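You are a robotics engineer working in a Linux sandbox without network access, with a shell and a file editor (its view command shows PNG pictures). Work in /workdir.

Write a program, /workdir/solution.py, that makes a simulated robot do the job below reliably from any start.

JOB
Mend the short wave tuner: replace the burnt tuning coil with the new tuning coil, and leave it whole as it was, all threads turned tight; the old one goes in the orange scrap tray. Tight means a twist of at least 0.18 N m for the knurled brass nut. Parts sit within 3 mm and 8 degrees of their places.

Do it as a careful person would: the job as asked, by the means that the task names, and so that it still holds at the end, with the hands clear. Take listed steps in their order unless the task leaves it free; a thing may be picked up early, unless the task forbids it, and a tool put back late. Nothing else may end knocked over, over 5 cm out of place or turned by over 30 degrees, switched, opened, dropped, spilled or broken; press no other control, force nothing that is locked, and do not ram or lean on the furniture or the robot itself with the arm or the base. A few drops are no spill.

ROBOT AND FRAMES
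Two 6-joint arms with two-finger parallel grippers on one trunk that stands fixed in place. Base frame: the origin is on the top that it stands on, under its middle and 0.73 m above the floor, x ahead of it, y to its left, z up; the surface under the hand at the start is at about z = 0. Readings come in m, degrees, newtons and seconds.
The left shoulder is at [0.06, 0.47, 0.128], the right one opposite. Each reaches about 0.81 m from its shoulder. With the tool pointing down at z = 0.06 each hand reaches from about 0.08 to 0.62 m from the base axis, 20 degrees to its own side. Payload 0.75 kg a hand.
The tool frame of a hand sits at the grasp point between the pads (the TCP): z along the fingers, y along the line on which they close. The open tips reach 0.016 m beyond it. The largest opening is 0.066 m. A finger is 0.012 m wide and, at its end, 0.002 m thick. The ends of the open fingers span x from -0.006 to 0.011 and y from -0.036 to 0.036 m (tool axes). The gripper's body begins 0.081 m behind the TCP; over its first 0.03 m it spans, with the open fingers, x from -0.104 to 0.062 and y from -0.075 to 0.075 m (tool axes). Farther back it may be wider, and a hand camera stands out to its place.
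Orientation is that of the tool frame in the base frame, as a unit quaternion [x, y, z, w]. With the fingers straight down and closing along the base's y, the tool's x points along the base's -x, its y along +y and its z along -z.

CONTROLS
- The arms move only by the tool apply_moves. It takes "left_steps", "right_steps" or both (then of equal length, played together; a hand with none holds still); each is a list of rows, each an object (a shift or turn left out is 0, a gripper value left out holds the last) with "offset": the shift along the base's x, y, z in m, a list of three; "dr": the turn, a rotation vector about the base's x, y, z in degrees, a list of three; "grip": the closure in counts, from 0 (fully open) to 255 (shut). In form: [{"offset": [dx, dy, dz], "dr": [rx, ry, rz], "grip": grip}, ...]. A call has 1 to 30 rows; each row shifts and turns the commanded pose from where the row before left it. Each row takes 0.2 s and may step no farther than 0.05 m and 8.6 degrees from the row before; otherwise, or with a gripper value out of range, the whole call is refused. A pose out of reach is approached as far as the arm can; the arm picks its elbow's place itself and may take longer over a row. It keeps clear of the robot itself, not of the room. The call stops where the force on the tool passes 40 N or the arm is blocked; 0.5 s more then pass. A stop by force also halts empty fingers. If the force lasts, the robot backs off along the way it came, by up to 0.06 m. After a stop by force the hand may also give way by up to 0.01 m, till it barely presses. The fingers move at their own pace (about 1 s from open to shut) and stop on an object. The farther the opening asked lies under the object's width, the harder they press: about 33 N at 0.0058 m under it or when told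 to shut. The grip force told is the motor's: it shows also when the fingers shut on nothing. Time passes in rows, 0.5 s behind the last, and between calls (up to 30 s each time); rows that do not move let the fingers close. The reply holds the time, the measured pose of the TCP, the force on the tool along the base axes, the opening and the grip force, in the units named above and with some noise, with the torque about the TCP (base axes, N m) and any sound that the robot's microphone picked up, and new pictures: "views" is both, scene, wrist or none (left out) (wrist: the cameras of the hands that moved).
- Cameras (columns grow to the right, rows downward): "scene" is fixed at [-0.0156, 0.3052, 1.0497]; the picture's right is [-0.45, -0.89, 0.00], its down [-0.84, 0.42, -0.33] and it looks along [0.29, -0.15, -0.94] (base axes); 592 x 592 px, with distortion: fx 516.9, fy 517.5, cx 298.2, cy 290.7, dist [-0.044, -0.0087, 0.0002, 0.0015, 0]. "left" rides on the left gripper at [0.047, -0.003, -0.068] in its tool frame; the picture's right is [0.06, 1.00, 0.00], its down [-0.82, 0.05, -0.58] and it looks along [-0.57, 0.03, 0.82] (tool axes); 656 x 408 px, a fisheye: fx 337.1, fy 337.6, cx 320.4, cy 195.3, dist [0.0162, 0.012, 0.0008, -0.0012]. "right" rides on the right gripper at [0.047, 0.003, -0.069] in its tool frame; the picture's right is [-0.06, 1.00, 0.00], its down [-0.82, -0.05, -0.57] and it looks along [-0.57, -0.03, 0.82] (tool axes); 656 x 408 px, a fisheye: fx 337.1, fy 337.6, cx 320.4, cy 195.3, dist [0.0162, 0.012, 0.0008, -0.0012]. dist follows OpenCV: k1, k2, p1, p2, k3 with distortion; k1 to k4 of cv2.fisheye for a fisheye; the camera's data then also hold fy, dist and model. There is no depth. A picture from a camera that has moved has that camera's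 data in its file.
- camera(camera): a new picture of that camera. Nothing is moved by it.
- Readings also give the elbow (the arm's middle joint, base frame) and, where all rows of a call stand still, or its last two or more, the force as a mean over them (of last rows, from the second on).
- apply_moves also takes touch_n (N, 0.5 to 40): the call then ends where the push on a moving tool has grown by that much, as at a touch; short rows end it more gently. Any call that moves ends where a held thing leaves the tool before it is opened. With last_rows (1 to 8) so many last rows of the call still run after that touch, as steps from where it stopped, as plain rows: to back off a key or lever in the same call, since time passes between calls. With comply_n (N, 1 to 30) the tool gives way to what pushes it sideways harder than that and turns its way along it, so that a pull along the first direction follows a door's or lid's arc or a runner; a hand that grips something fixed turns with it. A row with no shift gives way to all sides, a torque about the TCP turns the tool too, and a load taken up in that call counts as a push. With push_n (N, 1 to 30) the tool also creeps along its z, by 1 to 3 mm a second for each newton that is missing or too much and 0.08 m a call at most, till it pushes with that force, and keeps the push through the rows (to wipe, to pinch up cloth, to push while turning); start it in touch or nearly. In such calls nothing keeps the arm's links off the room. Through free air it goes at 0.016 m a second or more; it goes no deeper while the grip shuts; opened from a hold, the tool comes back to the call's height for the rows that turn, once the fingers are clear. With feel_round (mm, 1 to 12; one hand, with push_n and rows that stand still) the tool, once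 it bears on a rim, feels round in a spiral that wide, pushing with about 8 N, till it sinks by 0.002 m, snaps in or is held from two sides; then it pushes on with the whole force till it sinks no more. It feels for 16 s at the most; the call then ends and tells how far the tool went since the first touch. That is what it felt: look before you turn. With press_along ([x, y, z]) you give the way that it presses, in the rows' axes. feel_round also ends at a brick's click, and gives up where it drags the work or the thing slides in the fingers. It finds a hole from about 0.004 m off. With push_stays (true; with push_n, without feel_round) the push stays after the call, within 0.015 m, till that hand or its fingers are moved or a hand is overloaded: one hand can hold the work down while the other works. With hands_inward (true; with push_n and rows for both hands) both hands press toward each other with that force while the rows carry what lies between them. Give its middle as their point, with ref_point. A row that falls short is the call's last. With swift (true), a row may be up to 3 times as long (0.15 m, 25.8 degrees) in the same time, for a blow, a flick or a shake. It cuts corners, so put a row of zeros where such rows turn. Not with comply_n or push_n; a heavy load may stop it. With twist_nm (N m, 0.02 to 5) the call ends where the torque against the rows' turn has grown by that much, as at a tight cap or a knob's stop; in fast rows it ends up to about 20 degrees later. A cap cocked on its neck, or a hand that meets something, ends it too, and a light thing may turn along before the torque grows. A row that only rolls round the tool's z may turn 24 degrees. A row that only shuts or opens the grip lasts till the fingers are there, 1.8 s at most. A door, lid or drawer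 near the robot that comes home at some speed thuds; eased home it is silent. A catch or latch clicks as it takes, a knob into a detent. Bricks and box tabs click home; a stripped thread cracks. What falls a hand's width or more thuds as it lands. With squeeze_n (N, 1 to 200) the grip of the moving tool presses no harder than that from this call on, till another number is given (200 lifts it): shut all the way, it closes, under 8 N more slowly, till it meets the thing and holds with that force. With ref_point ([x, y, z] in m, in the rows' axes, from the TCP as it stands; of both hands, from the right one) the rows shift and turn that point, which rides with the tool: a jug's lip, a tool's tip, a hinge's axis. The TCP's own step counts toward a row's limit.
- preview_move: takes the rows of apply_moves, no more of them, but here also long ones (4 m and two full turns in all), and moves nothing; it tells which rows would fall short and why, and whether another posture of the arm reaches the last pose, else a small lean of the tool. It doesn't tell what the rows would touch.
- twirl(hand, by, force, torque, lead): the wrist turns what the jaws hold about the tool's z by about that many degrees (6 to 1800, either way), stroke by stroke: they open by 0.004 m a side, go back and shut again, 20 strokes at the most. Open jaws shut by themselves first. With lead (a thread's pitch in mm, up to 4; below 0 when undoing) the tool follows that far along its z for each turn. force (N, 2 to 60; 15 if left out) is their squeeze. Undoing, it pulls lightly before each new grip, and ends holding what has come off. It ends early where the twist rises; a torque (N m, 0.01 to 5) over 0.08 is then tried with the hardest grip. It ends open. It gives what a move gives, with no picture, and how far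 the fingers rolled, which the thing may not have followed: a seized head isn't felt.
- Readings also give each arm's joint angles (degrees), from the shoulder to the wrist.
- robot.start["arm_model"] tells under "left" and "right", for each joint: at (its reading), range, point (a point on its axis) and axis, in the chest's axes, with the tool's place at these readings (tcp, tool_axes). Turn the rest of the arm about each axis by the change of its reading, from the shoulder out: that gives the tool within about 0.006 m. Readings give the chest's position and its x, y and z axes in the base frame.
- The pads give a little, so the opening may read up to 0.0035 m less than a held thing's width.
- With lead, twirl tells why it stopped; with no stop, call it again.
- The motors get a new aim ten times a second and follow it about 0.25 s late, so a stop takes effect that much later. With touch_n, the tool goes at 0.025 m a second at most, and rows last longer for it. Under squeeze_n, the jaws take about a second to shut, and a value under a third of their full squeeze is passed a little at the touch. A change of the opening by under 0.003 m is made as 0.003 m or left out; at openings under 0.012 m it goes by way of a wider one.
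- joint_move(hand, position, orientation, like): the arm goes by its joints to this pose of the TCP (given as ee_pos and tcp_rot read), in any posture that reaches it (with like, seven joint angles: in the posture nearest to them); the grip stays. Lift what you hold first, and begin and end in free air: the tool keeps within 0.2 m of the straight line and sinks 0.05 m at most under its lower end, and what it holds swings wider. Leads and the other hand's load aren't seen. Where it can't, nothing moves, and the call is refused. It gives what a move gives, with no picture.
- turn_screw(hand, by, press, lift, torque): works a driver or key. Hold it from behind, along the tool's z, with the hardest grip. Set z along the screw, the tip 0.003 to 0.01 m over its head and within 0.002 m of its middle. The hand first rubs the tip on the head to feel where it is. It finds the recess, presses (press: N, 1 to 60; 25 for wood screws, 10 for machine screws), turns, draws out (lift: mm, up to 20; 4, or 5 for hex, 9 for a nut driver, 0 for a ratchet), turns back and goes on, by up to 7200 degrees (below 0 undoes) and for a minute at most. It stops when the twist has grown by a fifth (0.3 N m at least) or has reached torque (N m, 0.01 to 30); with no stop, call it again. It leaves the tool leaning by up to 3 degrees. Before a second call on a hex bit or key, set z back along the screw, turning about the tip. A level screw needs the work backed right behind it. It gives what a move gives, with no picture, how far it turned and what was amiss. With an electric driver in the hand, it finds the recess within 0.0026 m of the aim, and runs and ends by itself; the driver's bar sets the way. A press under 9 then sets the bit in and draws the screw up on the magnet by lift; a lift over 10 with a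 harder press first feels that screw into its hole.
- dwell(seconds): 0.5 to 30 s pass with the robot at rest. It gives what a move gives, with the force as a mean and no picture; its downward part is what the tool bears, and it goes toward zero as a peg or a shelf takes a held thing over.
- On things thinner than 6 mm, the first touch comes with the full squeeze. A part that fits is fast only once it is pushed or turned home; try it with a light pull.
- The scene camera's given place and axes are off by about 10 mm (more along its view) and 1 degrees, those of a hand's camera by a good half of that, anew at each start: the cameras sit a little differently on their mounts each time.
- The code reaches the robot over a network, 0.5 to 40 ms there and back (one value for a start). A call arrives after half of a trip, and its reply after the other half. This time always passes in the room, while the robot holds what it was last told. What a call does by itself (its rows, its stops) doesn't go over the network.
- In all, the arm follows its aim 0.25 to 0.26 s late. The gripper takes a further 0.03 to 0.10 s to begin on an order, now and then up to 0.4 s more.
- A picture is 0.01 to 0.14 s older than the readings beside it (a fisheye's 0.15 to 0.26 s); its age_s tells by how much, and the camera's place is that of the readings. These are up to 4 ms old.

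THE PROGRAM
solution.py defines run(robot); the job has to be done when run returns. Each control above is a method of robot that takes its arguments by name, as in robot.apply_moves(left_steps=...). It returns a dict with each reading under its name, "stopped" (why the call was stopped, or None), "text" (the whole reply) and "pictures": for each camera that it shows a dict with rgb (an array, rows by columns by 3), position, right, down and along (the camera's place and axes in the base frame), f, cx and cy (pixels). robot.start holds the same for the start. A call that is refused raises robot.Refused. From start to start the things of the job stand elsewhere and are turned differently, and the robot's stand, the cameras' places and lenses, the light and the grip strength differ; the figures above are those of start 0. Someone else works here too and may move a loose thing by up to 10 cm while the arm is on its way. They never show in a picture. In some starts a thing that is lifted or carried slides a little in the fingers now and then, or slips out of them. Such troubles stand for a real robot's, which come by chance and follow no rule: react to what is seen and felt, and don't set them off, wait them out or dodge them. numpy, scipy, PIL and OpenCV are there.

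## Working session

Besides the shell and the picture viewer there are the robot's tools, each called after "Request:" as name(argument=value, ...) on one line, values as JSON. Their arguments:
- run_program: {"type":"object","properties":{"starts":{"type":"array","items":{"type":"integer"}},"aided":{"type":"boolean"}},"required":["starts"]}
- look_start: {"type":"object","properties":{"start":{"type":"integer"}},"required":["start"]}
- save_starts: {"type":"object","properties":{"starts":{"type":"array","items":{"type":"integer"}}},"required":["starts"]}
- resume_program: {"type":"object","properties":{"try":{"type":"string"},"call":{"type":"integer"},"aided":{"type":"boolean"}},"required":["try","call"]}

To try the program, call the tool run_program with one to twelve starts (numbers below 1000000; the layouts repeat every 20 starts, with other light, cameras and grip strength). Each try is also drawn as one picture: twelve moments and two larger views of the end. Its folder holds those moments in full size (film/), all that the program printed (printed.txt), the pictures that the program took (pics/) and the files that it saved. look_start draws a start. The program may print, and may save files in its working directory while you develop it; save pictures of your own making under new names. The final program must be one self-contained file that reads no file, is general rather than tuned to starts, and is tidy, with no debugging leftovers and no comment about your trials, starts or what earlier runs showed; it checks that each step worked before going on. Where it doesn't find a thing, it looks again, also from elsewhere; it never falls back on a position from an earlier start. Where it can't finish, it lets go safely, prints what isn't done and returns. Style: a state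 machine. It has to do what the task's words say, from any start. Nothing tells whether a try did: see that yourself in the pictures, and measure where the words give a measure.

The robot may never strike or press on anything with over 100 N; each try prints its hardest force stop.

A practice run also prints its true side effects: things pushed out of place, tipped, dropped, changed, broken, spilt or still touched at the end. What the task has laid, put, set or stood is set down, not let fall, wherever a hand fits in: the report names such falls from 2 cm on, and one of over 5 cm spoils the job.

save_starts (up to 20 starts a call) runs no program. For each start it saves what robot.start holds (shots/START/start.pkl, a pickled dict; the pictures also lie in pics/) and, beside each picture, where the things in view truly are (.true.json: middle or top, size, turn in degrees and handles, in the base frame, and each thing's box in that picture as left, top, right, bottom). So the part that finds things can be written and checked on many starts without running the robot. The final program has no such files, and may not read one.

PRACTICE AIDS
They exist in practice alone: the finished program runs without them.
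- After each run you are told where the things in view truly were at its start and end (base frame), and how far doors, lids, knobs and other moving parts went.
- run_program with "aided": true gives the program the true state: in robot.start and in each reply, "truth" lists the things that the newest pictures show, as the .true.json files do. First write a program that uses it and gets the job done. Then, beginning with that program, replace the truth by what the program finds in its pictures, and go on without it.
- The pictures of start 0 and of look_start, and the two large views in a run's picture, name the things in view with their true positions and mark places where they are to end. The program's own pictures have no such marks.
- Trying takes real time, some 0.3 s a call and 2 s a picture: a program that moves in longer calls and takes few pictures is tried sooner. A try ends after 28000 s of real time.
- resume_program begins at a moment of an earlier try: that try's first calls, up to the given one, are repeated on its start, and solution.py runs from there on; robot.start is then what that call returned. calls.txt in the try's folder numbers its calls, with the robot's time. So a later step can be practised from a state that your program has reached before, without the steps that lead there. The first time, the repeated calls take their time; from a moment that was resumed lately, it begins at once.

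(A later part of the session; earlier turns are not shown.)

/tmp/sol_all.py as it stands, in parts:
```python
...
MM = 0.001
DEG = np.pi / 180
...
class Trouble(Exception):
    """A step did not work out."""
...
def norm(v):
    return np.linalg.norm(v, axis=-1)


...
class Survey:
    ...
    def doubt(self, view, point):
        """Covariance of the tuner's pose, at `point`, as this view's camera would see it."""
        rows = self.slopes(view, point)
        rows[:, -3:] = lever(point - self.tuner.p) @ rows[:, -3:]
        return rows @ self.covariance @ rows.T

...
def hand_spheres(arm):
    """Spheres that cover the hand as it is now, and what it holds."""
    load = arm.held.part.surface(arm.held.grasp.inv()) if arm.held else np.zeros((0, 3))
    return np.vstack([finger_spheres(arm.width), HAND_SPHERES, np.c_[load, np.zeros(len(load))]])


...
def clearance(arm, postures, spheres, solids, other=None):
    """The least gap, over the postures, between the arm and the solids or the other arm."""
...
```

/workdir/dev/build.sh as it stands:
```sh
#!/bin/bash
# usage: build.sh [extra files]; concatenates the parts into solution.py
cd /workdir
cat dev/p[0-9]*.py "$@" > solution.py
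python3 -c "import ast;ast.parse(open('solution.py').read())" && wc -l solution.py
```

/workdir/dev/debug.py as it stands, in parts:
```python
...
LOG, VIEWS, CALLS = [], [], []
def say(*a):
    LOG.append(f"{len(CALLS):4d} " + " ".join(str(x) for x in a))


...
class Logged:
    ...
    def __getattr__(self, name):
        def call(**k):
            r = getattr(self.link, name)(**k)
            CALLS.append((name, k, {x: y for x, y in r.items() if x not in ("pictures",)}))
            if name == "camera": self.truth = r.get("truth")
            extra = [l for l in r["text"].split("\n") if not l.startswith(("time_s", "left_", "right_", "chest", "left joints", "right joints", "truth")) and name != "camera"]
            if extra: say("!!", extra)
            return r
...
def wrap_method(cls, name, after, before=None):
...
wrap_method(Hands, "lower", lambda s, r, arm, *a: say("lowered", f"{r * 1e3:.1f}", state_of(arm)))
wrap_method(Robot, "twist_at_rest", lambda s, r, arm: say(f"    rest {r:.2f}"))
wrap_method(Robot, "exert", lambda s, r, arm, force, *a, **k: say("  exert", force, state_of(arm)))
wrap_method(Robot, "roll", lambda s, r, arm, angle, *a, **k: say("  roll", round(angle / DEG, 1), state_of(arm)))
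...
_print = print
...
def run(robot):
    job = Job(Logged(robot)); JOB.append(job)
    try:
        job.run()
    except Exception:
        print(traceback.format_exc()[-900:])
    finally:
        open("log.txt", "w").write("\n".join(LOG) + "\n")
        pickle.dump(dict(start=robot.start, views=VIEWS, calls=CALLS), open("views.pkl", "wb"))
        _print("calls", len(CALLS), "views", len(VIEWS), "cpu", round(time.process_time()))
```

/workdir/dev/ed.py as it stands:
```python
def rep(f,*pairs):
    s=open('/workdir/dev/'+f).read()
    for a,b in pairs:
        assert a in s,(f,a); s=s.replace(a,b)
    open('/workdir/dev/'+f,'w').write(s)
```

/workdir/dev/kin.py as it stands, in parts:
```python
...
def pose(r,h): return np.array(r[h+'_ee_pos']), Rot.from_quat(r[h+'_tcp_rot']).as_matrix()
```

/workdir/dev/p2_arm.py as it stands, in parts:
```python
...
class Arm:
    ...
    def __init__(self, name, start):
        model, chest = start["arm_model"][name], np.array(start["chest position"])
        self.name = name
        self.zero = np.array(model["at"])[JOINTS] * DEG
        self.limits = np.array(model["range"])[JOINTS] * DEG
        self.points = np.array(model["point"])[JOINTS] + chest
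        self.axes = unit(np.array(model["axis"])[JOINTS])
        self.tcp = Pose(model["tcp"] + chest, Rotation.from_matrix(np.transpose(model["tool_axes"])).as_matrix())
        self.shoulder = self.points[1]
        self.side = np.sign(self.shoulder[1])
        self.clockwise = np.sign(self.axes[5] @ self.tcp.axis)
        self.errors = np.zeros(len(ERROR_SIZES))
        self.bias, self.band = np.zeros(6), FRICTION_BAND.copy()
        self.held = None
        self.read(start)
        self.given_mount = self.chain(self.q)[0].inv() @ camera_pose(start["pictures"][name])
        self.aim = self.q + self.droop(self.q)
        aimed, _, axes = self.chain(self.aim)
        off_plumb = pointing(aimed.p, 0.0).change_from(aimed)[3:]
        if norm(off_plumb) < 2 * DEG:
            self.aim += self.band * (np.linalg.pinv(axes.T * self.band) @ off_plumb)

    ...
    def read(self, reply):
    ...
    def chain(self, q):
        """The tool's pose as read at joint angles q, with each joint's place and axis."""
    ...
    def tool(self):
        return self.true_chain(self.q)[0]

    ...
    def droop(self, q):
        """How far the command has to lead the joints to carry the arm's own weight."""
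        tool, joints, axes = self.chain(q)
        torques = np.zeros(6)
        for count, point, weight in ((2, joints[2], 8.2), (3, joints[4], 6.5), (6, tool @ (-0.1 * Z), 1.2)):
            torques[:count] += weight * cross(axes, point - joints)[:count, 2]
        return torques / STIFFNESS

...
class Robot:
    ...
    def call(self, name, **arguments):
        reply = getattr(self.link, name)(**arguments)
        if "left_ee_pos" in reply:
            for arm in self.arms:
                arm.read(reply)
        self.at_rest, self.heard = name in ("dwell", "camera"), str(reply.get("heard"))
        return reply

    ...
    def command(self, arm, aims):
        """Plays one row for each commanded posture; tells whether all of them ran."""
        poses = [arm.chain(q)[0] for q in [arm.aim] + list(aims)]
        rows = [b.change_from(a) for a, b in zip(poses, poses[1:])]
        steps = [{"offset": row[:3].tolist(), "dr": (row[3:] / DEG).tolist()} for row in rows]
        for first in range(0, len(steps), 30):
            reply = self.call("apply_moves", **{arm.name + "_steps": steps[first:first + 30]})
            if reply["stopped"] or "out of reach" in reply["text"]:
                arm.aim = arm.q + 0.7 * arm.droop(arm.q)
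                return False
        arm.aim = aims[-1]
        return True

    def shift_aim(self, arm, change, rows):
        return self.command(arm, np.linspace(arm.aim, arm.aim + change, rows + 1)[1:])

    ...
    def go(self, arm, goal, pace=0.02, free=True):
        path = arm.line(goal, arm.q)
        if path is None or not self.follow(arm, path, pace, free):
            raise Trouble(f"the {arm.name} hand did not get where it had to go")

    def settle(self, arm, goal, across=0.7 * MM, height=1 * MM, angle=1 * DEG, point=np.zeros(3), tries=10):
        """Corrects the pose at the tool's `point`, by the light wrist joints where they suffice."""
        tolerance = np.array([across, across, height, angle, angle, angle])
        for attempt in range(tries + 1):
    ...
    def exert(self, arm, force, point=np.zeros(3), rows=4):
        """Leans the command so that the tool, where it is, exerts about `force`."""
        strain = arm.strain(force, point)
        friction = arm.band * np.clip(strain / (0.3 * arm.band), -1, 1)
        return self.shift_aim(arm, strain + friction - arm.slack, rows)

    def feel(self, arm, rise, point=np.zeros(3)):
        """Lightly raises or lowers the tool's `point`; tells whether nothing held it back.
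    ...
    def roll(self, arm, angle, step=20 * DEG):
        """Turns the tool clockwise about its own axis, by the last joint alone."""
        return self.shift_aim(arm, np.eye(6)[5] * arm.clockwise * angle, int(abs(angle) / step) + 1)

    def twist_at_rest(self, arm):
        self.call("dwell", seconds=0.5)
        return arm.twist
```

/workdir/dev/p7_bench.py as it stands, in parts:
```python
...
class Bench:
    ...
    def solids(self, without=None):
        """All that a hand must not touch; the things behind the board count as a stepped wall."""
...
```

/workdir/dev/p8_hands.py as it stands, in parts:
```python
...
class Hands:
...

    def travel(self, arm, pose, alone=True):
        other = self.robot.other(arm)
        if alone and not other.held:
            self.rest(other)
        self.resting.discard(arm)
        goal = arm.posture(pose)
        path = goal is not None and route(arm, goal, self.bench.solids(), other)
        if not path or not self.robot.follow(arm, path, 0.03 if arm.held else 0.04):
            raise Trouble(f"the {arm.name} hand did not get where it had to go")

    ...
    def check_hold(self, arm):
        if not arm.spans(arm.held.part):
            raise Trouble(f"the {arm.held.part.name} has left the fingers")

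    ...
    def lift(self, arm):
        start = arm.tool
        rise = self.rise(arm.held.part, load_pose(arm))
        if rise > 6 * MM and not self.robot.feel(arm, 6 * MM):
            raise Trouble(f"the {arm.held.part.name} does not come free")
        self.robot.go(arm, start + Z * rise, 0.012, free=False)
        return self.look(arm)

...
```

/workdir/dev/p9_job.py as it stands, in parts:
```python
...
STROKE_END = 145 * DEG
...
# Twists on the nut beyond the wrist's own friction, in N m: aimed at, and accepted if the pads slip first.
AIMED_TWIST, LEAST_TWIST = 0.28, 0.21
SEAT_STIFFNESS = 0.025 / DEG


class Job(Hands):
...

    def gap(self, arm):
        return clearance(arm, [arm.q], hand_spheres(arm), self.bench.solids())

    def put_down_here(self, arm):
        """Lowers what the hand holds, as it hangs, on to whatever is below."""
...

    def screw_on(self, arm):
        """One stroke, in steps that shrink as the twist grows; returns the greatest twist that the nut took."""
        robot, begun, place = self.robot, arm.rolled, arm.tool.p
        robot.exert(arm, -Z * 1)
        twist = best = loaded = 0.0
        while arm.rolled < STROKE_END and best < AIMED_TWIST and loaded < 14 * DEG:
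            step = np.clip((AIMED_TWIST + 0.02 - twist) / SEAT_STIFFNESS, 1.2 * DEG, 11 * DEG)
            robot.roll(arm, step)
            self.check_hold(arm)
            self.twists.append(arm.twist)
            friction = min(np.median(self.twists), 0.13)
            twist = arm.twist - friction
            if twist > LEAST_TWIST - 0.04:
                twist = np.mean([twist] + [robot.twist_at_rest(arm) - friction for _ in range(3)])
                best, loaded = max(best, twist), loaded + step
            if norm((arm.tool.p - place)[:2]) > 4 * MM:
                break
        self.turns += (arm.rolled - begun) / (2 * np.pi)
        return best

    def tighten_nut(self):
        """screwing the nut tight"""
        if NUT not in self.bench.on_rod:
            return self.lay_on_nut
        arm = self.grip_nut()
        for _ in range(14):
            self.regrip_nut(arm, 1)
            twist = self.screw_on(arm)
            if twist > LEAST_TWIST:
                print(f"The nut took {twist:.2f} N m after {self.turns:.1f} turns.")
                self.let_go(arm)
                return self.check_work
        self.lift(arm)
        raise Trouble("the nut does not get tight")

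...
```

View /tmp/a.png

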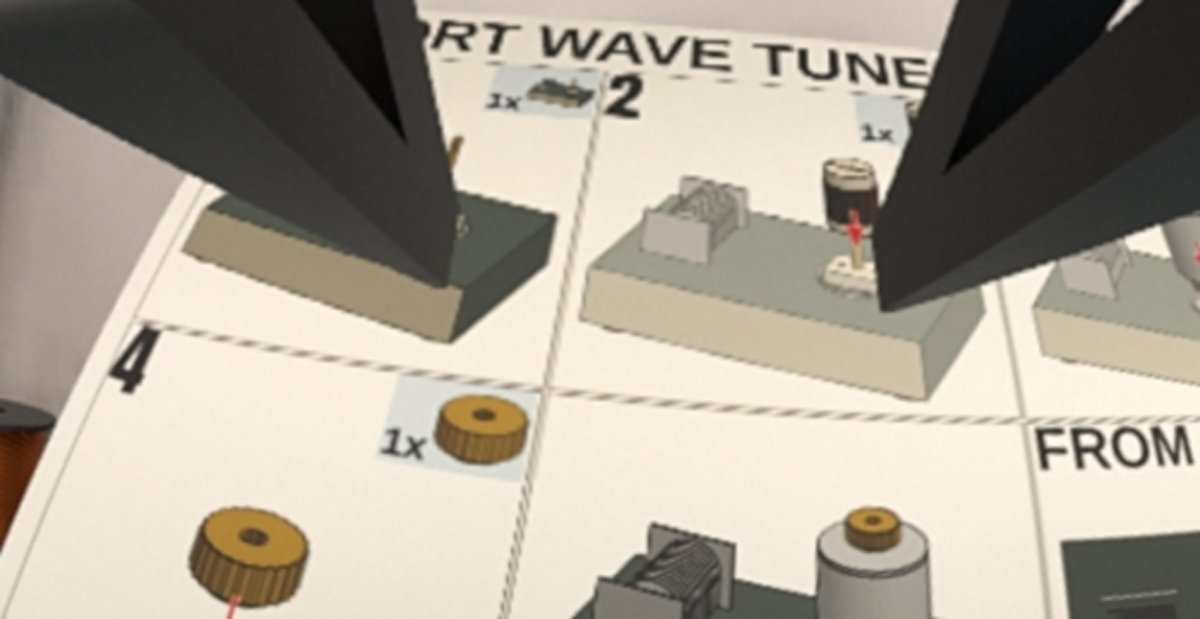

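```bash
cd /workdir/dev
python3 - <<'EOF'
from ed import rep
s=open('p9_job.py').read()
a=s.index('    def screw_on(self, arm):'); b=s.index('    def tighten_nut(self):')
s=s[:a]+'''    def screw_on(self, arm):
        """One stroke, in steps that shrink as the twist grows; returns the twist that the nut took twice."""
        robot, begun, place = self.robot, arm.rolled, arm.tool.p
        robot.exert(arm, -Z * 1)
        step, loaded, taken = 3 * DEG, 0.0, [0.0, 0.0]
        while (arm.rolled < STROKE_END and taken[-2] < AIMED_TWIST and loaded < 16 * DEG
               and norm((arm.tool.p - place)[:2]) < 5 * MM):
            robot.roll(arm, step)
            self.check_hold(arm)
            self.twists.append(arm.twist)
            twist = arm.twist - min(np.median(self.twists), 0.13)
            taken, loaded = sorted(taken + [twist]), loaded + step * (twist > LEAST_TWIST)
            step = np.clip((AIMED_TWIST + 0.03 - twist) / SEAT_STIFFNESS, 1.5 * DEG, 9 * DEG)
        self.turns += (arm.rolled - begun) / (2 * np.pi)
        return taken[-2]

'''+s[b:]
open('p9_job.py','w').write(s)
rep('p9_job.py',('''AIMED_TWIST, LEAST_TWIST = 0.28, 0.21
SEAT_STIFFNESS = 0.025 / DEG
''','''AIMED_TWIST, LEAST_TWIST = 0.28, 0.23
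SEAT_STIFFNESS = 0.03 / DEG
'''),
('''    def gap(self, arm):
        return clearance(arm, [arm.q], hand_spheres(arm), self.bench.solids())

''',''))
rep('p2_arm.py',('''
    def twist_at_rest(self, arm):
        self.call("dwell", seconds=0.5)
        return arm.twist
''',''),
('''                arm.aim = arm.q + 0.7 * arm.droop(arm.q)
''','''                arm.aim, arm.knows_aim = arm.q + 0.7 * arm.droop(arm.q), False
'''),
('''        self.held = None
''','''        self.held, self.knows_aim = None, True
'''),
('''    def shift_aim(self,''','''    def reset_aim(self, arm):
        """Makes the commanded pose exactly what it is taken to be, which a stop leaves in doubt."""
        pose, arm.knows_aim = arm.chain(arm.aim)[0], True
        self.call("joint_move", hand=arm.name, position=pose.p.tolist(), like=np.insert(arm.aim / DEG, 2, 0).tolist(),
                  orientation=Rotation.from_matrix(pose.R).as_quat().tolist())

    def shift_aim(self,'''))
rep('p8_hands.py',
('''    def travel(self, arm, pose, alone=True):''','''    def gap(self, arm):
        return clearance(arm, [arm.q], hand_spheres(arm), self.bench.solids())

    def travel(self, arm, pose, alone=True):'''),
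('''            raise Trouble(f"the {arm.name} hand did not get where it had to go")

''','''            raise Trouble(f"the {arm.name} hand did not get where it had to go")
        if not arm.knows_aim and self.gap(arm) > 0.04:
            self.robot.reset_aim(arm)

'''),
('''        if rise > 6 * MM and not self.robot.feel(arm, 6 * MM):
            raise Trouble(f"the {arm.held.part.name} does not come free")
''','''        for _ in range(3):
            if rise < 7 * MM or self.robot.feel(arm, start.p[2] + 7 * MM - arm.tool.p[2]):
                break
            self.check_hold(arm)
            self.robot.exert(arm, np.zeros(3), rows=2)
        else:
            raise Trouble(f"the {arm.held.part.name} does not come free")
'''))
rep('debug.py',('''wrap_method(Robot, "twist_at_rest", lambda s, r, arm: say(f"    rest {r:.2f}"))
''','''wrap_method(Robot, "reset_aim", lambda s, r, arm: say("  reset aim", arm.slack / DEG))
'''),('''"right joints", "truth"))''','''"right joints", "truth", "head pan"))'''),
('''        _print("calls", len(CALLS), "views", len(VIEWS), "cpu", round(time.process_time()))
''',''))
EOF
cd ..; dev/build.sh dev/debug.py
```

```text
2080 solution.py
```

Request:
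run_program(starts=[1,3,4,6,7,8,9,11], aided=true)

```text
start 1: the program ran to its end; ended at 4082 s after 4269 calls; force stops 0; side effects: none; picture: runs/022_start1/film.png
truly, at the start (base frame, m): screening can middle [0.345, 0.06, 0.092], turned -90.0 degrees; new tuning coil middle [0.339, 0.415, 0.026], turned -175.0 degrees; knurled brass nut middle [0.345, 0.06, 0.134], turned -90.0 degrees; orange scrap tray top [0.345, -0.18, 0.014], turned -90.0 degrees; tuner case middle [0.345, 0.1, 0.076], turned -90.0 degrees; orange scrap tray middle [0.345, -0.18, 0.025], turned -90.0 degrees; tuner repair board middle [0.365, 0.1, 0.01], turned -90.0 degrees; tuner leaflet middle [0.645, 0.328, 0.133], turned -90.0 degrees; blue antistatic t-shirt middle [0.635, -0.018, 0.049], its own corners (two of the hem, then the upper outer ends) [[0.543, -0.026, 0.01], [0.645, 0.002, 0.007], [0.554, -0.146, 0.017], [0.567, 0.042, 0.006]], the middle of its top edge [0.743, -0.049, 0.01], 12% lying open; washing basket middle [0.643, -0.04, 0.06], turned -90.0 degrees; black measuring lead middle [0.461, 0.572, 0.002]
truly, at the end (base frame, m): screening can middle [0.353, 0.049, 0.092], turned 72.0 degrees; knurled brass nut middle [0.338, 0.054, 0.14], turned -89.0 degrees; burnt tuning coil middle [0.351, -0.185, 0.03], turned 1.0 degrees; orange scrap tray top [0.35, -0.187, 0.014], turned -90.0 degrees; blue measuring lead middle [0.461, -0.425, 0.002]; yellow measuring lead middle [0.462, -0.372, 0.002]; orange scrap tray middle [0.35, -0.187, 0.025], turned -90.0 degrees; black measuring lead middle [0.461, 0.572, 0.002]; red measuring lead middle [0.461, 0.625, 0.002]; tuner case middle [0.352, 0.089, 0.076], turned -90.0 degrees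; blue test plug middle [0.592, -0.411, 0.007], turned -90.0 degrees; yellow test plug middle [0.592, -0.386, 0.007], turned -90.0 degrees; blue test plug middle [0.592, -0.439, 0.007], turned -90.0 degrees; yellow test plug middle [0.592, -0.358, 0.007], turned -90.0 degrees; tuner repair board middle [0.37, 0.093, 0.01], turned -90.0 degrees; tuner leaflet middle [0.645, 0.328, 0.133], turned -90.0 degrees
383 Trouble in putting the nut on the rod: the left hand did not get where it had to go
559 Trouble in putting the nut on the rod: the nut does not go over the rod
1265 Trouble in screwing the nut tight: the nut does not get tight
1942 Trouble in screwing the nut tight: the nut does not get tight
2618 Trouble in screwing the nut tight: the nut does not get tight
3336 Trouble in screwing the nut tight: the nut does not get tight
3369 Trouble in putting the nut on the rod: the fingers do not get round the nut
4117 Trouble in screwing the nut tight: the nut does not get tight
4187 Trouble in putting the nut on the rod: no hand can take the nut where it is
4191 Trouble in putting the nut on the rod: no hand can take the nut where it is
4198 Trouble in putting the nut on the rod: the left hand did not get where it had to go
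4205 Trouble in putting the nut on the rod: no hand can take the nut where it is
4212 Trouble in putting the nut on the rod: no hand can take the nut where it is
4219 Trouble in putting the nut on the rod: no hand can take the nut where it is
4226 Trouble in putting the nut on the rod: no hand can take the nut where it is
4233 Trouble in putting the nut on the rod: no hand can take the nut where it is
4240 Trouble in putting the nut on the rod: no hand can take the nut where it is
4247 Trouble in putting the nut on the rod: no hand can take the nut where it is
4254 Trouble in putting the nut on the rod: no hand can take the nut where it is
4261 Trouble in putting the nut on the rod: no hand can take the nut where it is
4268 Trouble in putting the nut on the rod: no hand can take the nut where it is
4269 Not done: putting the nut on the rod, and the steps after it.

start 3: the program ran to its end; ended at 929 s after 789 calls; force stops 0; side effects: none; picture: runs/022_start3/film.png
truly, at the start (base frame, m): screening can middle [0.345, -0.04, 0.092], turned -90.0 degrees; new tuning coil middle [0.256, 0.197, 0.026], turned -177.0 degrees; knurled brass nut middle [0.345, -0.04, 0.134], turned -90.0 degrees; orange scrap tray top [0.345, -0.28, 0.014], turned -90.0 degrees; tuner case middle [0.345, 0.0, 0.076], turned -90.0 degrees; tuner repair board middle [0.365, 0.0, 0.01], turned -90.0 degrees; orange scrap tray middle [0.345, -0.28, 0.025], turned -90.0 degrees; blue antistatic t-shirt middle [0.635, -0.118, 0.049], its own corners (two of the hem, then the upper outer ends) [[0.543, -0.126, 0.01], [0.645, -0.098, 0.007], [0.554, -0.246, 0.017], [0.567, -0.058, 0.006]], the middle of its top edge [0.743, -0.149, 0.01], 12% lying open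; washing basket middle [0.643, -0.14, 0.06], turned -90.0 degrees; tuner leaflet middle [0.645, 0.228, 0.133], turned -90.0 degrees; yellow measuring lead middle [0.462, -0.472, 0.002]
truly, at the end (base frame, m): screening can middle [0.345, -0.04, 0.092], turned -104.0 degrees; new tuning coil middle [0.345, -0.04, 0.088], turned 89.0 degrees; knurled brass nut middle [0.345, -0.04, 0.134], turned -104.0 degrees; burnt tuning coil middle [0.339, -0.284, 0.03], turned 0.0 degrees; orange scrap tray top [0.345, -0.28, 0.014], turned -90.0 degrees; orange scrap tray middle [0.345, -0.28, 0.025], turned -90.0 degrees; black measuring lead middle [0.461, 0.472, 0.002]; yellow measuring lead middle [0.462, -0.472, 0.002]; blue measuring lead middle [0.461, -0.525, 0.002]; red measuring lead middle [0.461, 0.525, 0.002]; black test plug middle [0.592, 0.458, 0.007], turned -90.0 degrees; yellow test plug middle [0.592, -0.458, 0.007], turned -90.0 degrees; black test plug middle [0.592, 0.486, 0.007], turned -90.0 degrees; yellow test plug middle [0.592, -0.486, 0.007], turned -90.0 degrees; red test plug middle [0.592, 0.511, 0.007], turned -90.0 degrees; blue test plug middle [0.592, -0.511, 0.007], turned -90.0 degrees
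255 Trouble in putting the new coil on the rod: the new coil is not where it was
264 Trouble in putting the new coil on the rod: the new coil is not where it was
273 Trouble in putting the new coil on the rod: the new coil is not where it was
781 The nut took 0.35 N m after 6.1 turns.
789 The tuner is mended.

start 4: the program ran to its end; ended at 884 s after 795 calls; force stops 0; side effects: none; picture: runs/022_start4/film.png
truly, at the start (base frame, m): screening can middle [0.345, 0.06, 0.092], turned -90.0 degrees; new tuning coil middle [0.27, 0.275, 0.026], turned 177.0 degrees; knurled brass nut middle [0.345, 0.06, 0.134], turned -90.0 degrees; orange scrap tray top [0.345, -0.18, 0.014], turned -90.0 degrees; tuner case middle [0.345, 0.1, 0.076], turned -90.0 degrees; tuner repair board middle [0.365, 0.1, 0.01], turned -90.0 degrees; orange scrap tray middle [0.345, -0.18, 0.025], turned -90.0 degrees; tuner leaflet middle [0.645, 0.328, 0.133], turned -90.0 degrees; blue antistatic t-shirt middle [0.635, -0.018, 0.049], its own corners (two of the hem, then the upper outer ends) [[0.543, -0.026, 0.01], [0.645, 0.002, 0.007], [0.554, -0.146, 0.017], [0.567, 0.042, 0.006]], the middle of its top edge [0.743, -0.049, 0.01], 12% lying open; washing basket middle [0.643, -0.04, 0.06], turned -90.0 degrees; yellow measuring lead middle [0.462, -0.372, 0.002]
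truly, at the end (base frame, m): screening can middle [0.345, 0.061, 0.092], turned -112.0 degrees; knurled brass nut middle [0.344, 0.06, 0.134], turned -107.0 degrees; burnt tuning coil middle [0.344, -0.183, 0.03], turned 180.0 degrees; orange scrap tray top [0.345, -0.18, 0.014], turned -90.0 degrees; blue measuring lead middle [0.461, -0.425, 0.002]; yellow measuring lead middle [0.462, -0.372, 0.002]; orange scrap tray middle [0.345, -0.18, 0.025], turned -90.0 degrees; black measuring lead middle [0.461, 0.572, 0.002]; tuner case middle [0.344, 0.1, 0.076], turned -90.0 degrees; red measuring lead middle [0.461, 0.625, 0.002]; tuner repair board middle [0.365, 0.1, 0.01], turned -90.0 degrees; blue test plug middle [0.592, -0.411, 0.007], turned -90.0 degrees; yellow test plug middle [0.592, -0.386, 0.007], turned -90.0 degrees; blue test plug middle [0.592, -0.439, 0.007], turned -90.0 degrees; yellow test plug middle [0.592, -0.358, 0.007], turned -90.0 degrees; tuner leaflet middle [0.645, 0.328, 0.133], turned -90.0 degrees
160 Trouble in taking off the can: the left hand did not get where it had to go
787 The nut took 0.30 N m after 6.1 turns.
795 The tuner is mended.

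start 6: the program ran to its end; ended at 917 s after 787 calls; force stops 0; side effects: none; picture: runs/022_start6/film.png
truly, at the start (base frame, m): screening can middle [0.345, -0.04, 0.092], turned -90.0 degrees; new tuning coil middle [0.384, 0.223, 0.026], turned 7.0 degrees; knurled brass nut middle [0.345, -0.04, 0.134], turned -90.0 degrees; orange scrap tray top [0.345, -0.28, 0.014], turned -90.0 degrees; tuner case middle [0.345, 0.0, 0.076], turned -90.0 degrees; tuner repair board middle [0.365, 0.0, 0.01], turned -90.0 degrees; orange scrap tray middle [0.345, -0.28, 0.025], turned -90.0 degrees; tuner leaflet middle [0.645, 0.228, 0.133], turned -90.0 degrees; blue antistatic t-shirt middle [0.635, -0.118, 0.049], its own corners (two of the hem, then the upper outer ends) [[0.543, -0.126, 0.01], [0.645, -0.098, 0.007], [0.554, -0.246, 0.017], [0.567, -0.058, 0.006]], the middle of its top edge [0.743, -0.149, 0.01], 12% lying open; washing basket middle [0.643, -0.14, 0.06], turned -90.0 degrees
truly, at the end (base frame, m): screening can middle [0.345, -0.041, 0.092], turned -75.0 degrees; new tuning coil middle [0.345, -0.04, 0.088], turned 90.0 degrees; knurled brass nut middle [0.345, -0.04, 0.134], turned 175.0 degrees; burnt tuning coil middle [0.339, -0.285, 0.03], turned 0.0 degrees; orange scrap tray top [0.345, -0.28, 0.014], turned -90.0 degrees; orange scrap tray middle [0.345, -0.28, 0.025], turned -90.0 degrees; black measuring lead middle [0.461, 0.472, 0.002]; yellow measuring lead middle [0.462, -0.472, 0.002]; red measuring lead middle [0.461, 0.525, 0.002]; blue measuring lead middle [0.461, -0.525, 0.002]; yellow test plug middle [0.592, -0.458, 0.007], turned -90.0 degrees; black test plug middle [0.592,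 0.458, 0.007], turned -90.0 degrees; yellow test plug middle [0.592, -0.486, 0.007], turned -90.0 degrees; black test plug middle [0.592, 0.486, 0.007], turned -90.0 degrees; red test plug middle [0.592, 0.511, 0.007], turned -90.0 degrees; blue test plug middle [0.592, -0.511, 0.007], turned -90.0 degrees
779 The nut took 0.32 N m after 6.0 turns.
787 The tuner is mended.

start 7: the program ran to its end; ended at 1028 s after 894 calls; force stops 0; side effects: none; picture: runs/022_start7/film.png
truly, at the start (base frame, m): screening can middle [0.345, 0.01, 0.092], turned -90.0 degrees; new tuning coil middle [0.346, 0.378, 0.026], turned 179.0 degrees; knurled brass nut middle [0.345, 0.01, 0.134], turned -90.0 degrees; orange scrap tray top [0.345, -0.23, 0.014], turned -90.0 degrees; tuner case middle [0.345, 0.05, 0.076], turned -90.0 degrees; orange scrap tray middle [0.345, -0.23, 0.025], turned -90.0 degrees; tuner repair board middle [0.365, 0.05, 0.01], turned -90.0 degrees; blue antistatic t-shirt middle [0.635, -0.068, 0.049], its own corners (two of the hem, then the upper outer ends) [[0.543, -0.076, 0.01], [0.645, -0.048, 0.007], [0.554, -0.196, 0.017], [0.567, -0.008, 0.006]], the middle of its top edge [0.743, -0.099, 0.01], 12% lying open; tuner leaflet middle [0.645, 0.278, 0.133], turned -90.0 degrees; washing basket middle [0.643, -0.09, 0.06], turned -90.0 degrees; yellow measuring lead middle [0.462, -0.422, 0.002]
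truly, at the end (base frame, m): screening can middle [0.345, 0.01, 0.092], turned -121.0 degrees; knurled brass nut middle [0.345, 0.01, 0.134], turned -109.0 degrees; burnt tuning coil middle [0.345, -0.222, 0.03], turned -179.0 degrees; orange scrap tray top [0.345, -0.23, 0.014], turned -90.0 degrees; orange scrap tray middle [0.345, -0.23, 0.025], turned -90.0 degrees; yellow measuring lead middle [0.462, -0.422, 0.002]; blue measuring lead middle [0.461, -0.475, 0.002]; black measuring lead middle [0.461, 0.522, 0.002]; red measuring lead middle [0.461, 0.575, 0.002]; yellow test plug middle [0.592, -0.408, 0.007], turned -90.0 degrees; yellow test plug middle [0.592, -0.436, 0.007], turned -90.0 degrees; blue test plug middle [0.592, -0.461, 0.007], turned -90.0 degrees; black test plug middle [0.592, 0.508, 0.007], turned -90.0 degrees; blue test plug middle [0.592, -0.489, 0.007], turned -90.0 degrees; tuner case middle [0.345, 0.05, 0.076], turned -90.0 degrees; black test plug middle [0.592, 0.536, 0.007], turned -90.0 degrees
326 Trouble in pressing the new coil into its socket: no hand can take the new coil where it is
330 Trouble in pressing the new coil into its socket: no hand can take the new coil where it is
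334 Trouble in pressing the new coil into its socket: no hand can take the new coil where it is
338 Trouble in pressing the new coil into its socket: no hand can take the new coil where it is
342 Trouble in pressing the new coil into its socket: no hand can take the new coil where it is
346 Trouble in pressing the new coil into its socket: no hand can take the new coil where it is
350 Trouble in pressing the new coil into its socket: no hand can take the new coil where it is
886 The nut took 0.29 N m after 6.1 turns.
894 The tuner is mended.

start 8: the program ran to its end; ended at 648 s after 492 calls; force stops 0; side effects: none; picture: runs/022_start8/film.png
truly, at the start (base frame, m): screening can middle [0.345, 0.06, 0.092], turned -90.0 degrees; new tuning coil middle [0.306, 0.268, 0.026], turned 177.0 degrees; knurled brass nut middle [0.345, 0.06, 0.134], turned -90.0 degrees; orange scrap tray top [0.345, -0.18, 0.014], turned -90.0 degrees; orange scrap tray middle [0.345, -0.18, 0.025], turned -90.0 degrees; tuner case middle [0.345, 0.1, 0.076], turned -90.0 degrees; tuner repair board middle [0.365, 0.1, 0.01], turned -90.0 degrees; blue antistatic t-shirt middle [0.635, -0.017, 0.049], its own corners (two of the hem, then the upper outer ends) [[0.543, -0.026, 0.01], [0.645, 0.002, 0.007], [0.554, -0.146, 0.017], [0.567, 0.042, 0.006]], the middle of its top edge [0.743, -0.049, 0.01], 12% lying open; tuner leaflet middle [0.645, 0.328, 0.133], turned -90.0 degrees; washing basket middle [0.643, -0.04, 0.06], turned -90.0 degrees; yellow measuring lead middle [0.462, -0.372, 0.002]
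truly, at the end (base frame, m): screening can middle [0.345, 0.06, 0.092], turned -75.0 degrees; knurled brass nut middle [0.24, 0.061, 0.009], turned -87.0 degrees; burnt tuning coil middle [0.342, -0.18, 0.03], turned 0.0 degrees; orange scrap tray top [0.345, -0.18, 0.014], turned -90.0 degrees; blue measuring lead middle [0.461, -0.425, 0.002]; yellow measuring lead middle [0.462, -0.372, 0.002]; orange scrap tray middle [0.345, -0.18, 0.025], turned -90.0 degrees; black measuring lead middle [0.461, 0.572, 0.002]; tuner case middle [0.344, 0.1, 0.076], turned -90.0 degrees; red measuring lead middle [0.461, 0.625, 0.002]; blue test plug middle [0.592, -0.411, 0.007], turned -90.0 degrees; yellow test plug middle [0.592, -0.386, 0.007], turned -90.0 degrees; blue test plug middle [0.592, -0.439, 0.007], turned -90.0 degrees; yellow test plug middle [0.592, -0.358, 0.007], turned -90.0 degrees; tuner repair board middle [0.365, 0.1, 0.01], turned -90.0 degrees; tuner leaflet middle [0.645, 0.328, 0.133], turned -90.0 degrees
284 Trouble in putting the new coil on the rod: the rod is not to be seen past the held part
440 Trouble in putting the nut on the rod: the nut does not come free
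448 Trouble in getting the hands free and finding what is lost: the nut does not come free
457 Trouble in getting the hands free and finding what is lost: the nut does not come free
463 Trouble in getting the hands free and finding what is lost: the nut does not come free
469 Trouble in getting the hands free and finding what is lost: the nut does not come free
477 Trouble in leaving off: the nut does not come free
492 Not done: putting the nut on the rod, and the steps after it.

start 9: the program ran to its end; ended at 1369 s after 1204 calls; force stops 0; side effects: none; picture: runs/022_start9/film.png
truly, at the start (base frame, m): screening can middle [0.345, -0.04, 0.092], turned -90.0 degrees; new tuning coil middle [0.389, 0.214, 0.026], turned 176.0 degrees; knurled brass nut middle [0.345, -0.04, 0.134], turned -90.0 degrees; orange scrap tray top [0.345, -0.28, 0.014], turned -90.0 degrees; tuner case middle [0.345, 0.0, 0.076], turned -90.0 degrees; tuner repair board middle [0.365, 0.0, 0.01], turned -90.0 degrees; orange scrap tray middle [0.345, -0.28, 0.025], turned -90.0 degrees; tuner leaflet middle [0.645, 0.228, 0.133], turned -90.0 degrees; blue antistatic t-shirt middle [0.635, -0.118, 0.049], its own corners (two of the hem, then the upper outer ends) [[0.543, -0.126, 0.01], [0.645, -0.098, 0.007], [0.554, -0.246, 0.017], [0.567, -0.058, 0.006]], the middle of its top edge [0.743, -0.149, 0.01], 12% lying open
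truly, at the end (base frame, m): screening can middle [0.345, -0.041, 0.092], turned 59.0 degrees; new tuning coil middle [0.345, -0.041, 0.088], turned 90.0 degrees; knurled brass nut middle [0.345, -0.041, 0.134], turned -110.0 degrees; burnt tuning coil middle [0.348, -0.28, 0.03], turned 178.0 degrees; orange scrap tray top [0.345, -0.28, 0.014], turned -90.0 degrees; orange scrap tray middle [0.345, -0.28, 0.025], turned -90.0 degrees; black measuring lead middle [0.461, 0.472, 0.002]; yellow measuring lead middle [0.462, -0.472, 0.002]; red measuring lead middle [0.461, 0.525, 0.002]; blue measuring lead middle [0.461, -0.525, 0.002]; black test plug middle [0.592, 0.458, 0.007], turned -90.0 degrees; yellow test plug middle [0.592, -0.458, 0.007], turned -90.0 degrees; black test plug middle [0.592, 0.486, 0.007], turned -90.0 degrees; yellow test plug middle [0.592, -0.486, 0.007], turned -90.0 degrees; red test plug middle [0.592, 0.511, 0.007], turned -90.0 degrees; blue test plug middle [0.592, -0.511, 0.007], turned -90.0 degrees
598 The nut took 0.34 N m after 1.8 turns.
608 Trouble in taking off the nut: no hand can take the nut where it is
1196 The nut took 0.29 N m after 6.1 turns.
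1204 The tuner is mended.

start 11: the program ran to its end; ended at 689 s after 507 calls; force stops 0; side effects: none; picture: runs/022_start11/film.png
truly, at the start (base frame, m): screening can middle [0.345, -0.04, 0.092], turned -90.0 degrees; new tuning coil middle [0.384, 0.281, 0.026], turned 176.0 degrees; knurled brass nut middle [0.345, -0.04, 0.134], turned -90.0 degrees; orange scrap tray top [0.345, -0.28, 0.014], turned -90.0 degrees; tuner case middle [0.345, 0.0, 0.076], turned -90.0 degrees; tuner repair board middle [0.365, 0.0, 0.01], turned -90.0 degrees; orange scrap tray middle [0.345, -0.28, 0.025], turned -90.0 degrees; blue antistatic t-shirt middle [0.635, -0.118, 0.049], its own corners (two of the hem, then the upper outer ends) [[0.543, -0.126, 0.01], [0.645, -0.098, 0.007], [0.554, -0.246, 0.017], [0.567, -0.058, 0.006]], the middle of its top edge [0.743, -0.149, 0.01], 12% lying open; washing basket middle [0.643, -0.14, 0.06], turned -90.0 degrees; tuner leaflet middle [0.645, 0.228, 0.133], turned -90.0 degrees
truly, at the end (base frame, m): screening can middle [0.344, -0.041, 0.092], turned -89.0 degrees; new tuning coil middle [0.345, -0.041, 0.088], turned 91.0 degrees; knurled brass nut middle [0.242, -0.044, 0.009], turned -114.0 degrees; burnt tuning coil middle [0.35, -0.278, 0.03], turned 179.0 degrees; orange scrap tray top [0.345, -0.281, 0.014], turned -90.0 degrees; orange scrap tray middle [0.345, -0.281, 0.025], turned -90.0 degrees; black measuring lead middle [0.461, 0.472, 0.002]; yellow measuring lead middle [0.462, -0.472, 0.002]; red measuring lead middle [0.461, 0.525, 0.002]; blue measuring lead middle [0.461, -0.525, 0.002]; black test plug middle [0.592, 0.458, 0.007], turned -90.0 degrees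; yellow test plug middle [0.592, -0.458, 0.007], turned -90.0 degrees; black test plug middle [0.592, 0.486, 0.007], turned -90.0 degrees; yellow test plug middle [0.592, -0.486, 0.007], turned -90.0 degrees; red test plug middle [0.592, 0.511, 0.007], turned -90.0 degrees; blue test plug middle [0.592, -0.511, 0.007], turned -90.0 degrees
249 Trouble in putting the new coil on the rod: the new coil is not where it was
285 Trouble in putting the new coil on the rod: the new coil is not where it was
294 Trouble in putting the new coil on the rod: the new coil is not where it was
441 Trouble in putting the nut on the rod: the nut does not come free
451 Trouble in getting the hands free and finding what is lost: the nut does not come free
460 Trouble in getting the hands free and finding what is lost: the nut does not come free
472 Trouble in getting the hands free and finding what is lost: the nut does not come free
483 Trouble in getting the hands free and finding what is lost: the nut does not come free
492 Trouble in leaving off: the nut does not come free
507 Not done: putting the nut on the rod, and the steps after it.
```

```bash
cd /workdir; for s in 8 11; do grep -n -E "STATE take_off_can|STATE lay_on_nut" runs/022_start$s/log.txt | head -3; done; dev/L 022_start8 100 128 | tail -14; grep "see nut" runs/022_start8/log.txt | awk '$1>118' | cut -c1-100 | head -8;  dev/L 022_start8 415 442; echo; dev/L 022_start11 108 135 | tail -16;  grep "see nut" runs/022_start11/log.txt | awk '$1>125' | cut -c1-100 | head -8; dev/L 022_start11 415 442
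```

```text
115: 154 STATE take_off_can
133: 188 STATE take_off_can
280: 422 STATE lay_on_nut
113: 145 STATE take_off_can
133: 170 STATE take_off_can
309: 419 STATE lay_on_nut
 101   tuner True 1 87/0.78 rod moved in view [-0.1  0.1 -0. ] err [-2.3 -1.8  0. ] tilt 0/0
 101   see nut 60/0.83 [342.5  58.2 145.7] rod err [-2.5 -1.9  0.2] tilt 1/0
 106   settle True 5 [ 0.5 -0.3 -0.4  0.4 -0.1  0.1]
 107 gripped l w 25.1 up 0.4 tw -0.02 load [  0.9  -0.3 145.7]
 108   roll -289.6 l w 23.8 up -0.8 tw -0.10 load [ -0.   -3.1 146.4]
 112   feel 5.0 False 4 l w 23.8 up -8.7 tw -0.01 load [ -0.2  -3.1 146.6]
 113   exert [0. 0. 0.] l w 23.8 up -3.7 tw 0.04 load [ -0.2  -3.1 146.6]
 115   roll 290.0 l w 39.7 up -0.4 tw 0.03 tool [  1.1  -3.8 155.3]
 117   tuner True 1 79/0.71 rod moved in view [-0.1  0.2 -0. ] err [-2.3 -1.6  0. ] tilt 0/0
 117   see nut 62/0.86 [342.5  58.3 146.7] rod err [-2.4 -1.7  0.2] tilt 1/0
 124   settle True 7 [-0.   0.1 -0.   0.4 -0.3 -0.2]
 125 gripped l w 25.3 up -0.3 tw -0.02 load [ -0.4   0.1 146.7]
 126   roll -289.0 l w 25.3 up 0.4 tw -0.05 load [  0.2   0.  147.2]
 154   see nut 54/0.75 [236.7  59.5  23.1]  err [-2.3 -1.4 -0.4] tilt 0/0
 425   see nut 53/0.74 [239.2  58.5  23.1]  err [-0.7 -1.5  6.6] tilt 1/0
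 429   see nut 57/0.79 [239.8  58.7  23.1]  err [-0.2 -1.3  6.6] tilt 1/0
 416   feel -13.1 False 5 l w 51.7 up 6.4 tw -0.01 load [  0.    1.8 128.4]
 416 lowered 0.4 l w 51.7 up 6.4 tw -0.01 load [  0.    1.8 128.4]
 417   exert [0. 0. 0.] l w 51.7 up -1.4 tw 0.01 load [  0.    1.6 128.5]
 419 STATE put_on_can
 422   tuner True 1 105/0.80 rod moved in view [ 0.3 -0.3 -0.3] err [-1.5 -3.5  0. ] tilt 0/0
 422   see can 79/0.61 [343.9  57.  127.8] rod err [-1.  -3.  -0.2] tilt 0/0
 422 STATE lay_on_nut
 425   see scrap tray 83/0.72 [ 347.6 -182.    -0. ]  err [ 2.6 -2.   0. ] tilt 0/0
 425   see burnt coil 53/0.55 [ 343.9 -148.9   29.6]  err [ 2.   1.1 -0.7] tilt 89/90
 425   see nut 53/0.74 [239.2  58.5  23.1]  err [-0.7 -1.5  6.6] tilt 1/0
 425 plan nut ('left', 0, array([67.5, 26.3, 92.2, -3. , 61.7, 23.3]))
 429   see nut 57/0.79 [239.8  58.7  23.1]  err [-0.2 -1.3  6.6] tilt 1/0
 431   settle True 1 [-0.   0.3 -0.8  0.7  0.4 -0.1]
 432 gripped l w 25.1 up 1.3 tw -0.03 load [-104.6    3.7   23.1]
 435   feel 7.0 False 3 l w 25.1 up -8.1 tw -0.06 load [-104.8    3.8   23.1]
 436   exert [0. 0. 0.] l w 25.1 up -0.9 tw -0.01 load [-104.7    3.9   23. ]
 437   feel 7.1 False 1 l w 25.1 up -8.7 tw -0.05 load [-104.8    3.8   23.1]
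 438   exert [0. 0. 0.] l w 25.1 up -1.5 tw -0.05 load [-104.7    3.8   23.1]
 439   feel 7.0 False 1 l w 25.1 up -8.0 tw -0.06 load [-104.8    3.8   23.1]
 440   exert [0. 0. 0.] l w 25.1 up -2.1 tw -0.03 load [-104.7    3.8   23.1]
 440 PRINT Trouble in putting the nut on the rod: the nut does not come free
 440 STATE recover

 108   roll 289.8 r w 40.2 up -0.9 tw 0.03 tool [ -0.8  -1.2 151.7]
 110   tuner True 1 66/0.69 rod moved in view [-0.2 -0.1  0. ] err [ 0.4 -2.1  0. ] tilt 0/0
 110   see nut 65/0.89 [344.9 -42.1 146.5] rod err [-0.1 -2.   0. ] tilt 1/0
 117   settle False 7 [ 1.4  0.8  1.6  0.1 -0.3 -0. ]
 118 gripped r w 23.7 up 0.8 tw 0.00 load [  0.   -1.  146.5]
 119   roll -289.7 r w 23.7 up -1.0 tw -0.06 load [ -0.9  -0.  149.4]
 123   feel 5.0 True 4 r w 23.7 up 0.4 tw 0.03 load [  0.2   0.4 155.6]
 128   feel 7.0 True 5 r w 23.7 up -0.1 tw -0.02 load [ -0.3  -0.2 164.5]
 131   hold True 3 44/0.85 change [ 0.5  0.   0.4  0.   1.2 -0. ] err [ 0.3 -1.9 -0. ] tilt 2/1
 134   hold True 3 50/0.96 change [ 0.  -0.  -0.1 -0.1  0.1  0. ] err [-0.1 -0.8  0.2] tilt 0/1
 145   see nut 58/0.81 [241.3 -43.4  23.2]  err [ 0.2 -0.5 -0.3] tilt 1/0
 163   see nut 13/0.18 None  
 212   see nut 57/0.79 [241.9 -44.8  23.7]  err [-1.1 -1.1  7.2] tilt 3/0
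 240   see nut 60/0.83 [241.4 -47.2  23.9]  err [-1.6 -3.7  7.4] tilt 4/0
 281   see nut 56/0.78 [244.3 -41.2  23.4]  err [1.4 2.9 6.9] tilt 2/0
 290   see nut 59/0.82 [243.7 -42.9  23.9]  err [0.8 1.5 7.5] tilt 4/0
 299   see nut 58/0.81 [243.8 -42.4  24.1]  err [1.  2.2 7.7] tilt 5/0
 422   see nut 60/0.82 [243.1 -43.4  24.2]  err [0.3 1.2 7.7] tilt 6/0
 416 STATE put_on_can
 419   tuner True 1 121/0.88 rod moved in view [ 0.4 -0.1  0.3] err [ 0.3 -0.8  0. ] tilt 0/0
 419   see can 79/0.62 [344.6 -42.2 128. ] rod err [ 0.5 -1.2  0. ] tilt 0/0
 419 STATE lay_on_nut
 422   see nut 60/0.82 [243.1 -43.4  24.2]  err [0.3 1.2 7.7] tilt 6/0
 422 plan nut ('right', 0, array([66.9, 25.1, 93.9,  1.1, 54.5, 20.1]))
 426   see nut 68/0.94 [244.2 -42.3  24. ]  err [1.4 2.2 7.5] tilt 5/0
 427   settle True 0 [ 0.1 -0.  -1.  -0.1 -0.1 -0.2]
 428 gripped r w 24.3 up -0.5 tw 0.00 load [-100.8   -0.2   24. ]
 430   feel 7.0 False 2 r w 24.3 up -7.0 tw -0.10 load [-100.8   -0.3   24.1]
 431   exert [0. 0. 0.] r w 24.3 up 0.2 tw -0.10 load [-100.8   -0.3   24.1]
 434   feel 6.9 False 3 r w 24.3 up -8.8 tw -0.04 load [-100.8   -0.3   24.1]
 435   exert [0. 0. 0.] r w 24.3 up 0.9 tw -0.12 load [-100.9   -0.3   24.1]
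 440   feel 6.9 False 5 r w 24.3 up -9.5 tw -0.12 load [-101.    -0.3   24.1]
 441   exert [0. 0. 0.] r w 24.3 up 0.6 tw -0.12 load [-100.9   -0.3   24. ]
 441 PRINT Trouble in putting the nut on the rod: the nut does not come free
 441 STATE recover
 442   feel 7.0 False 1 r w 24.3 up -7.6 tw -0.10 load [-101.    -0.3   24.1]
```

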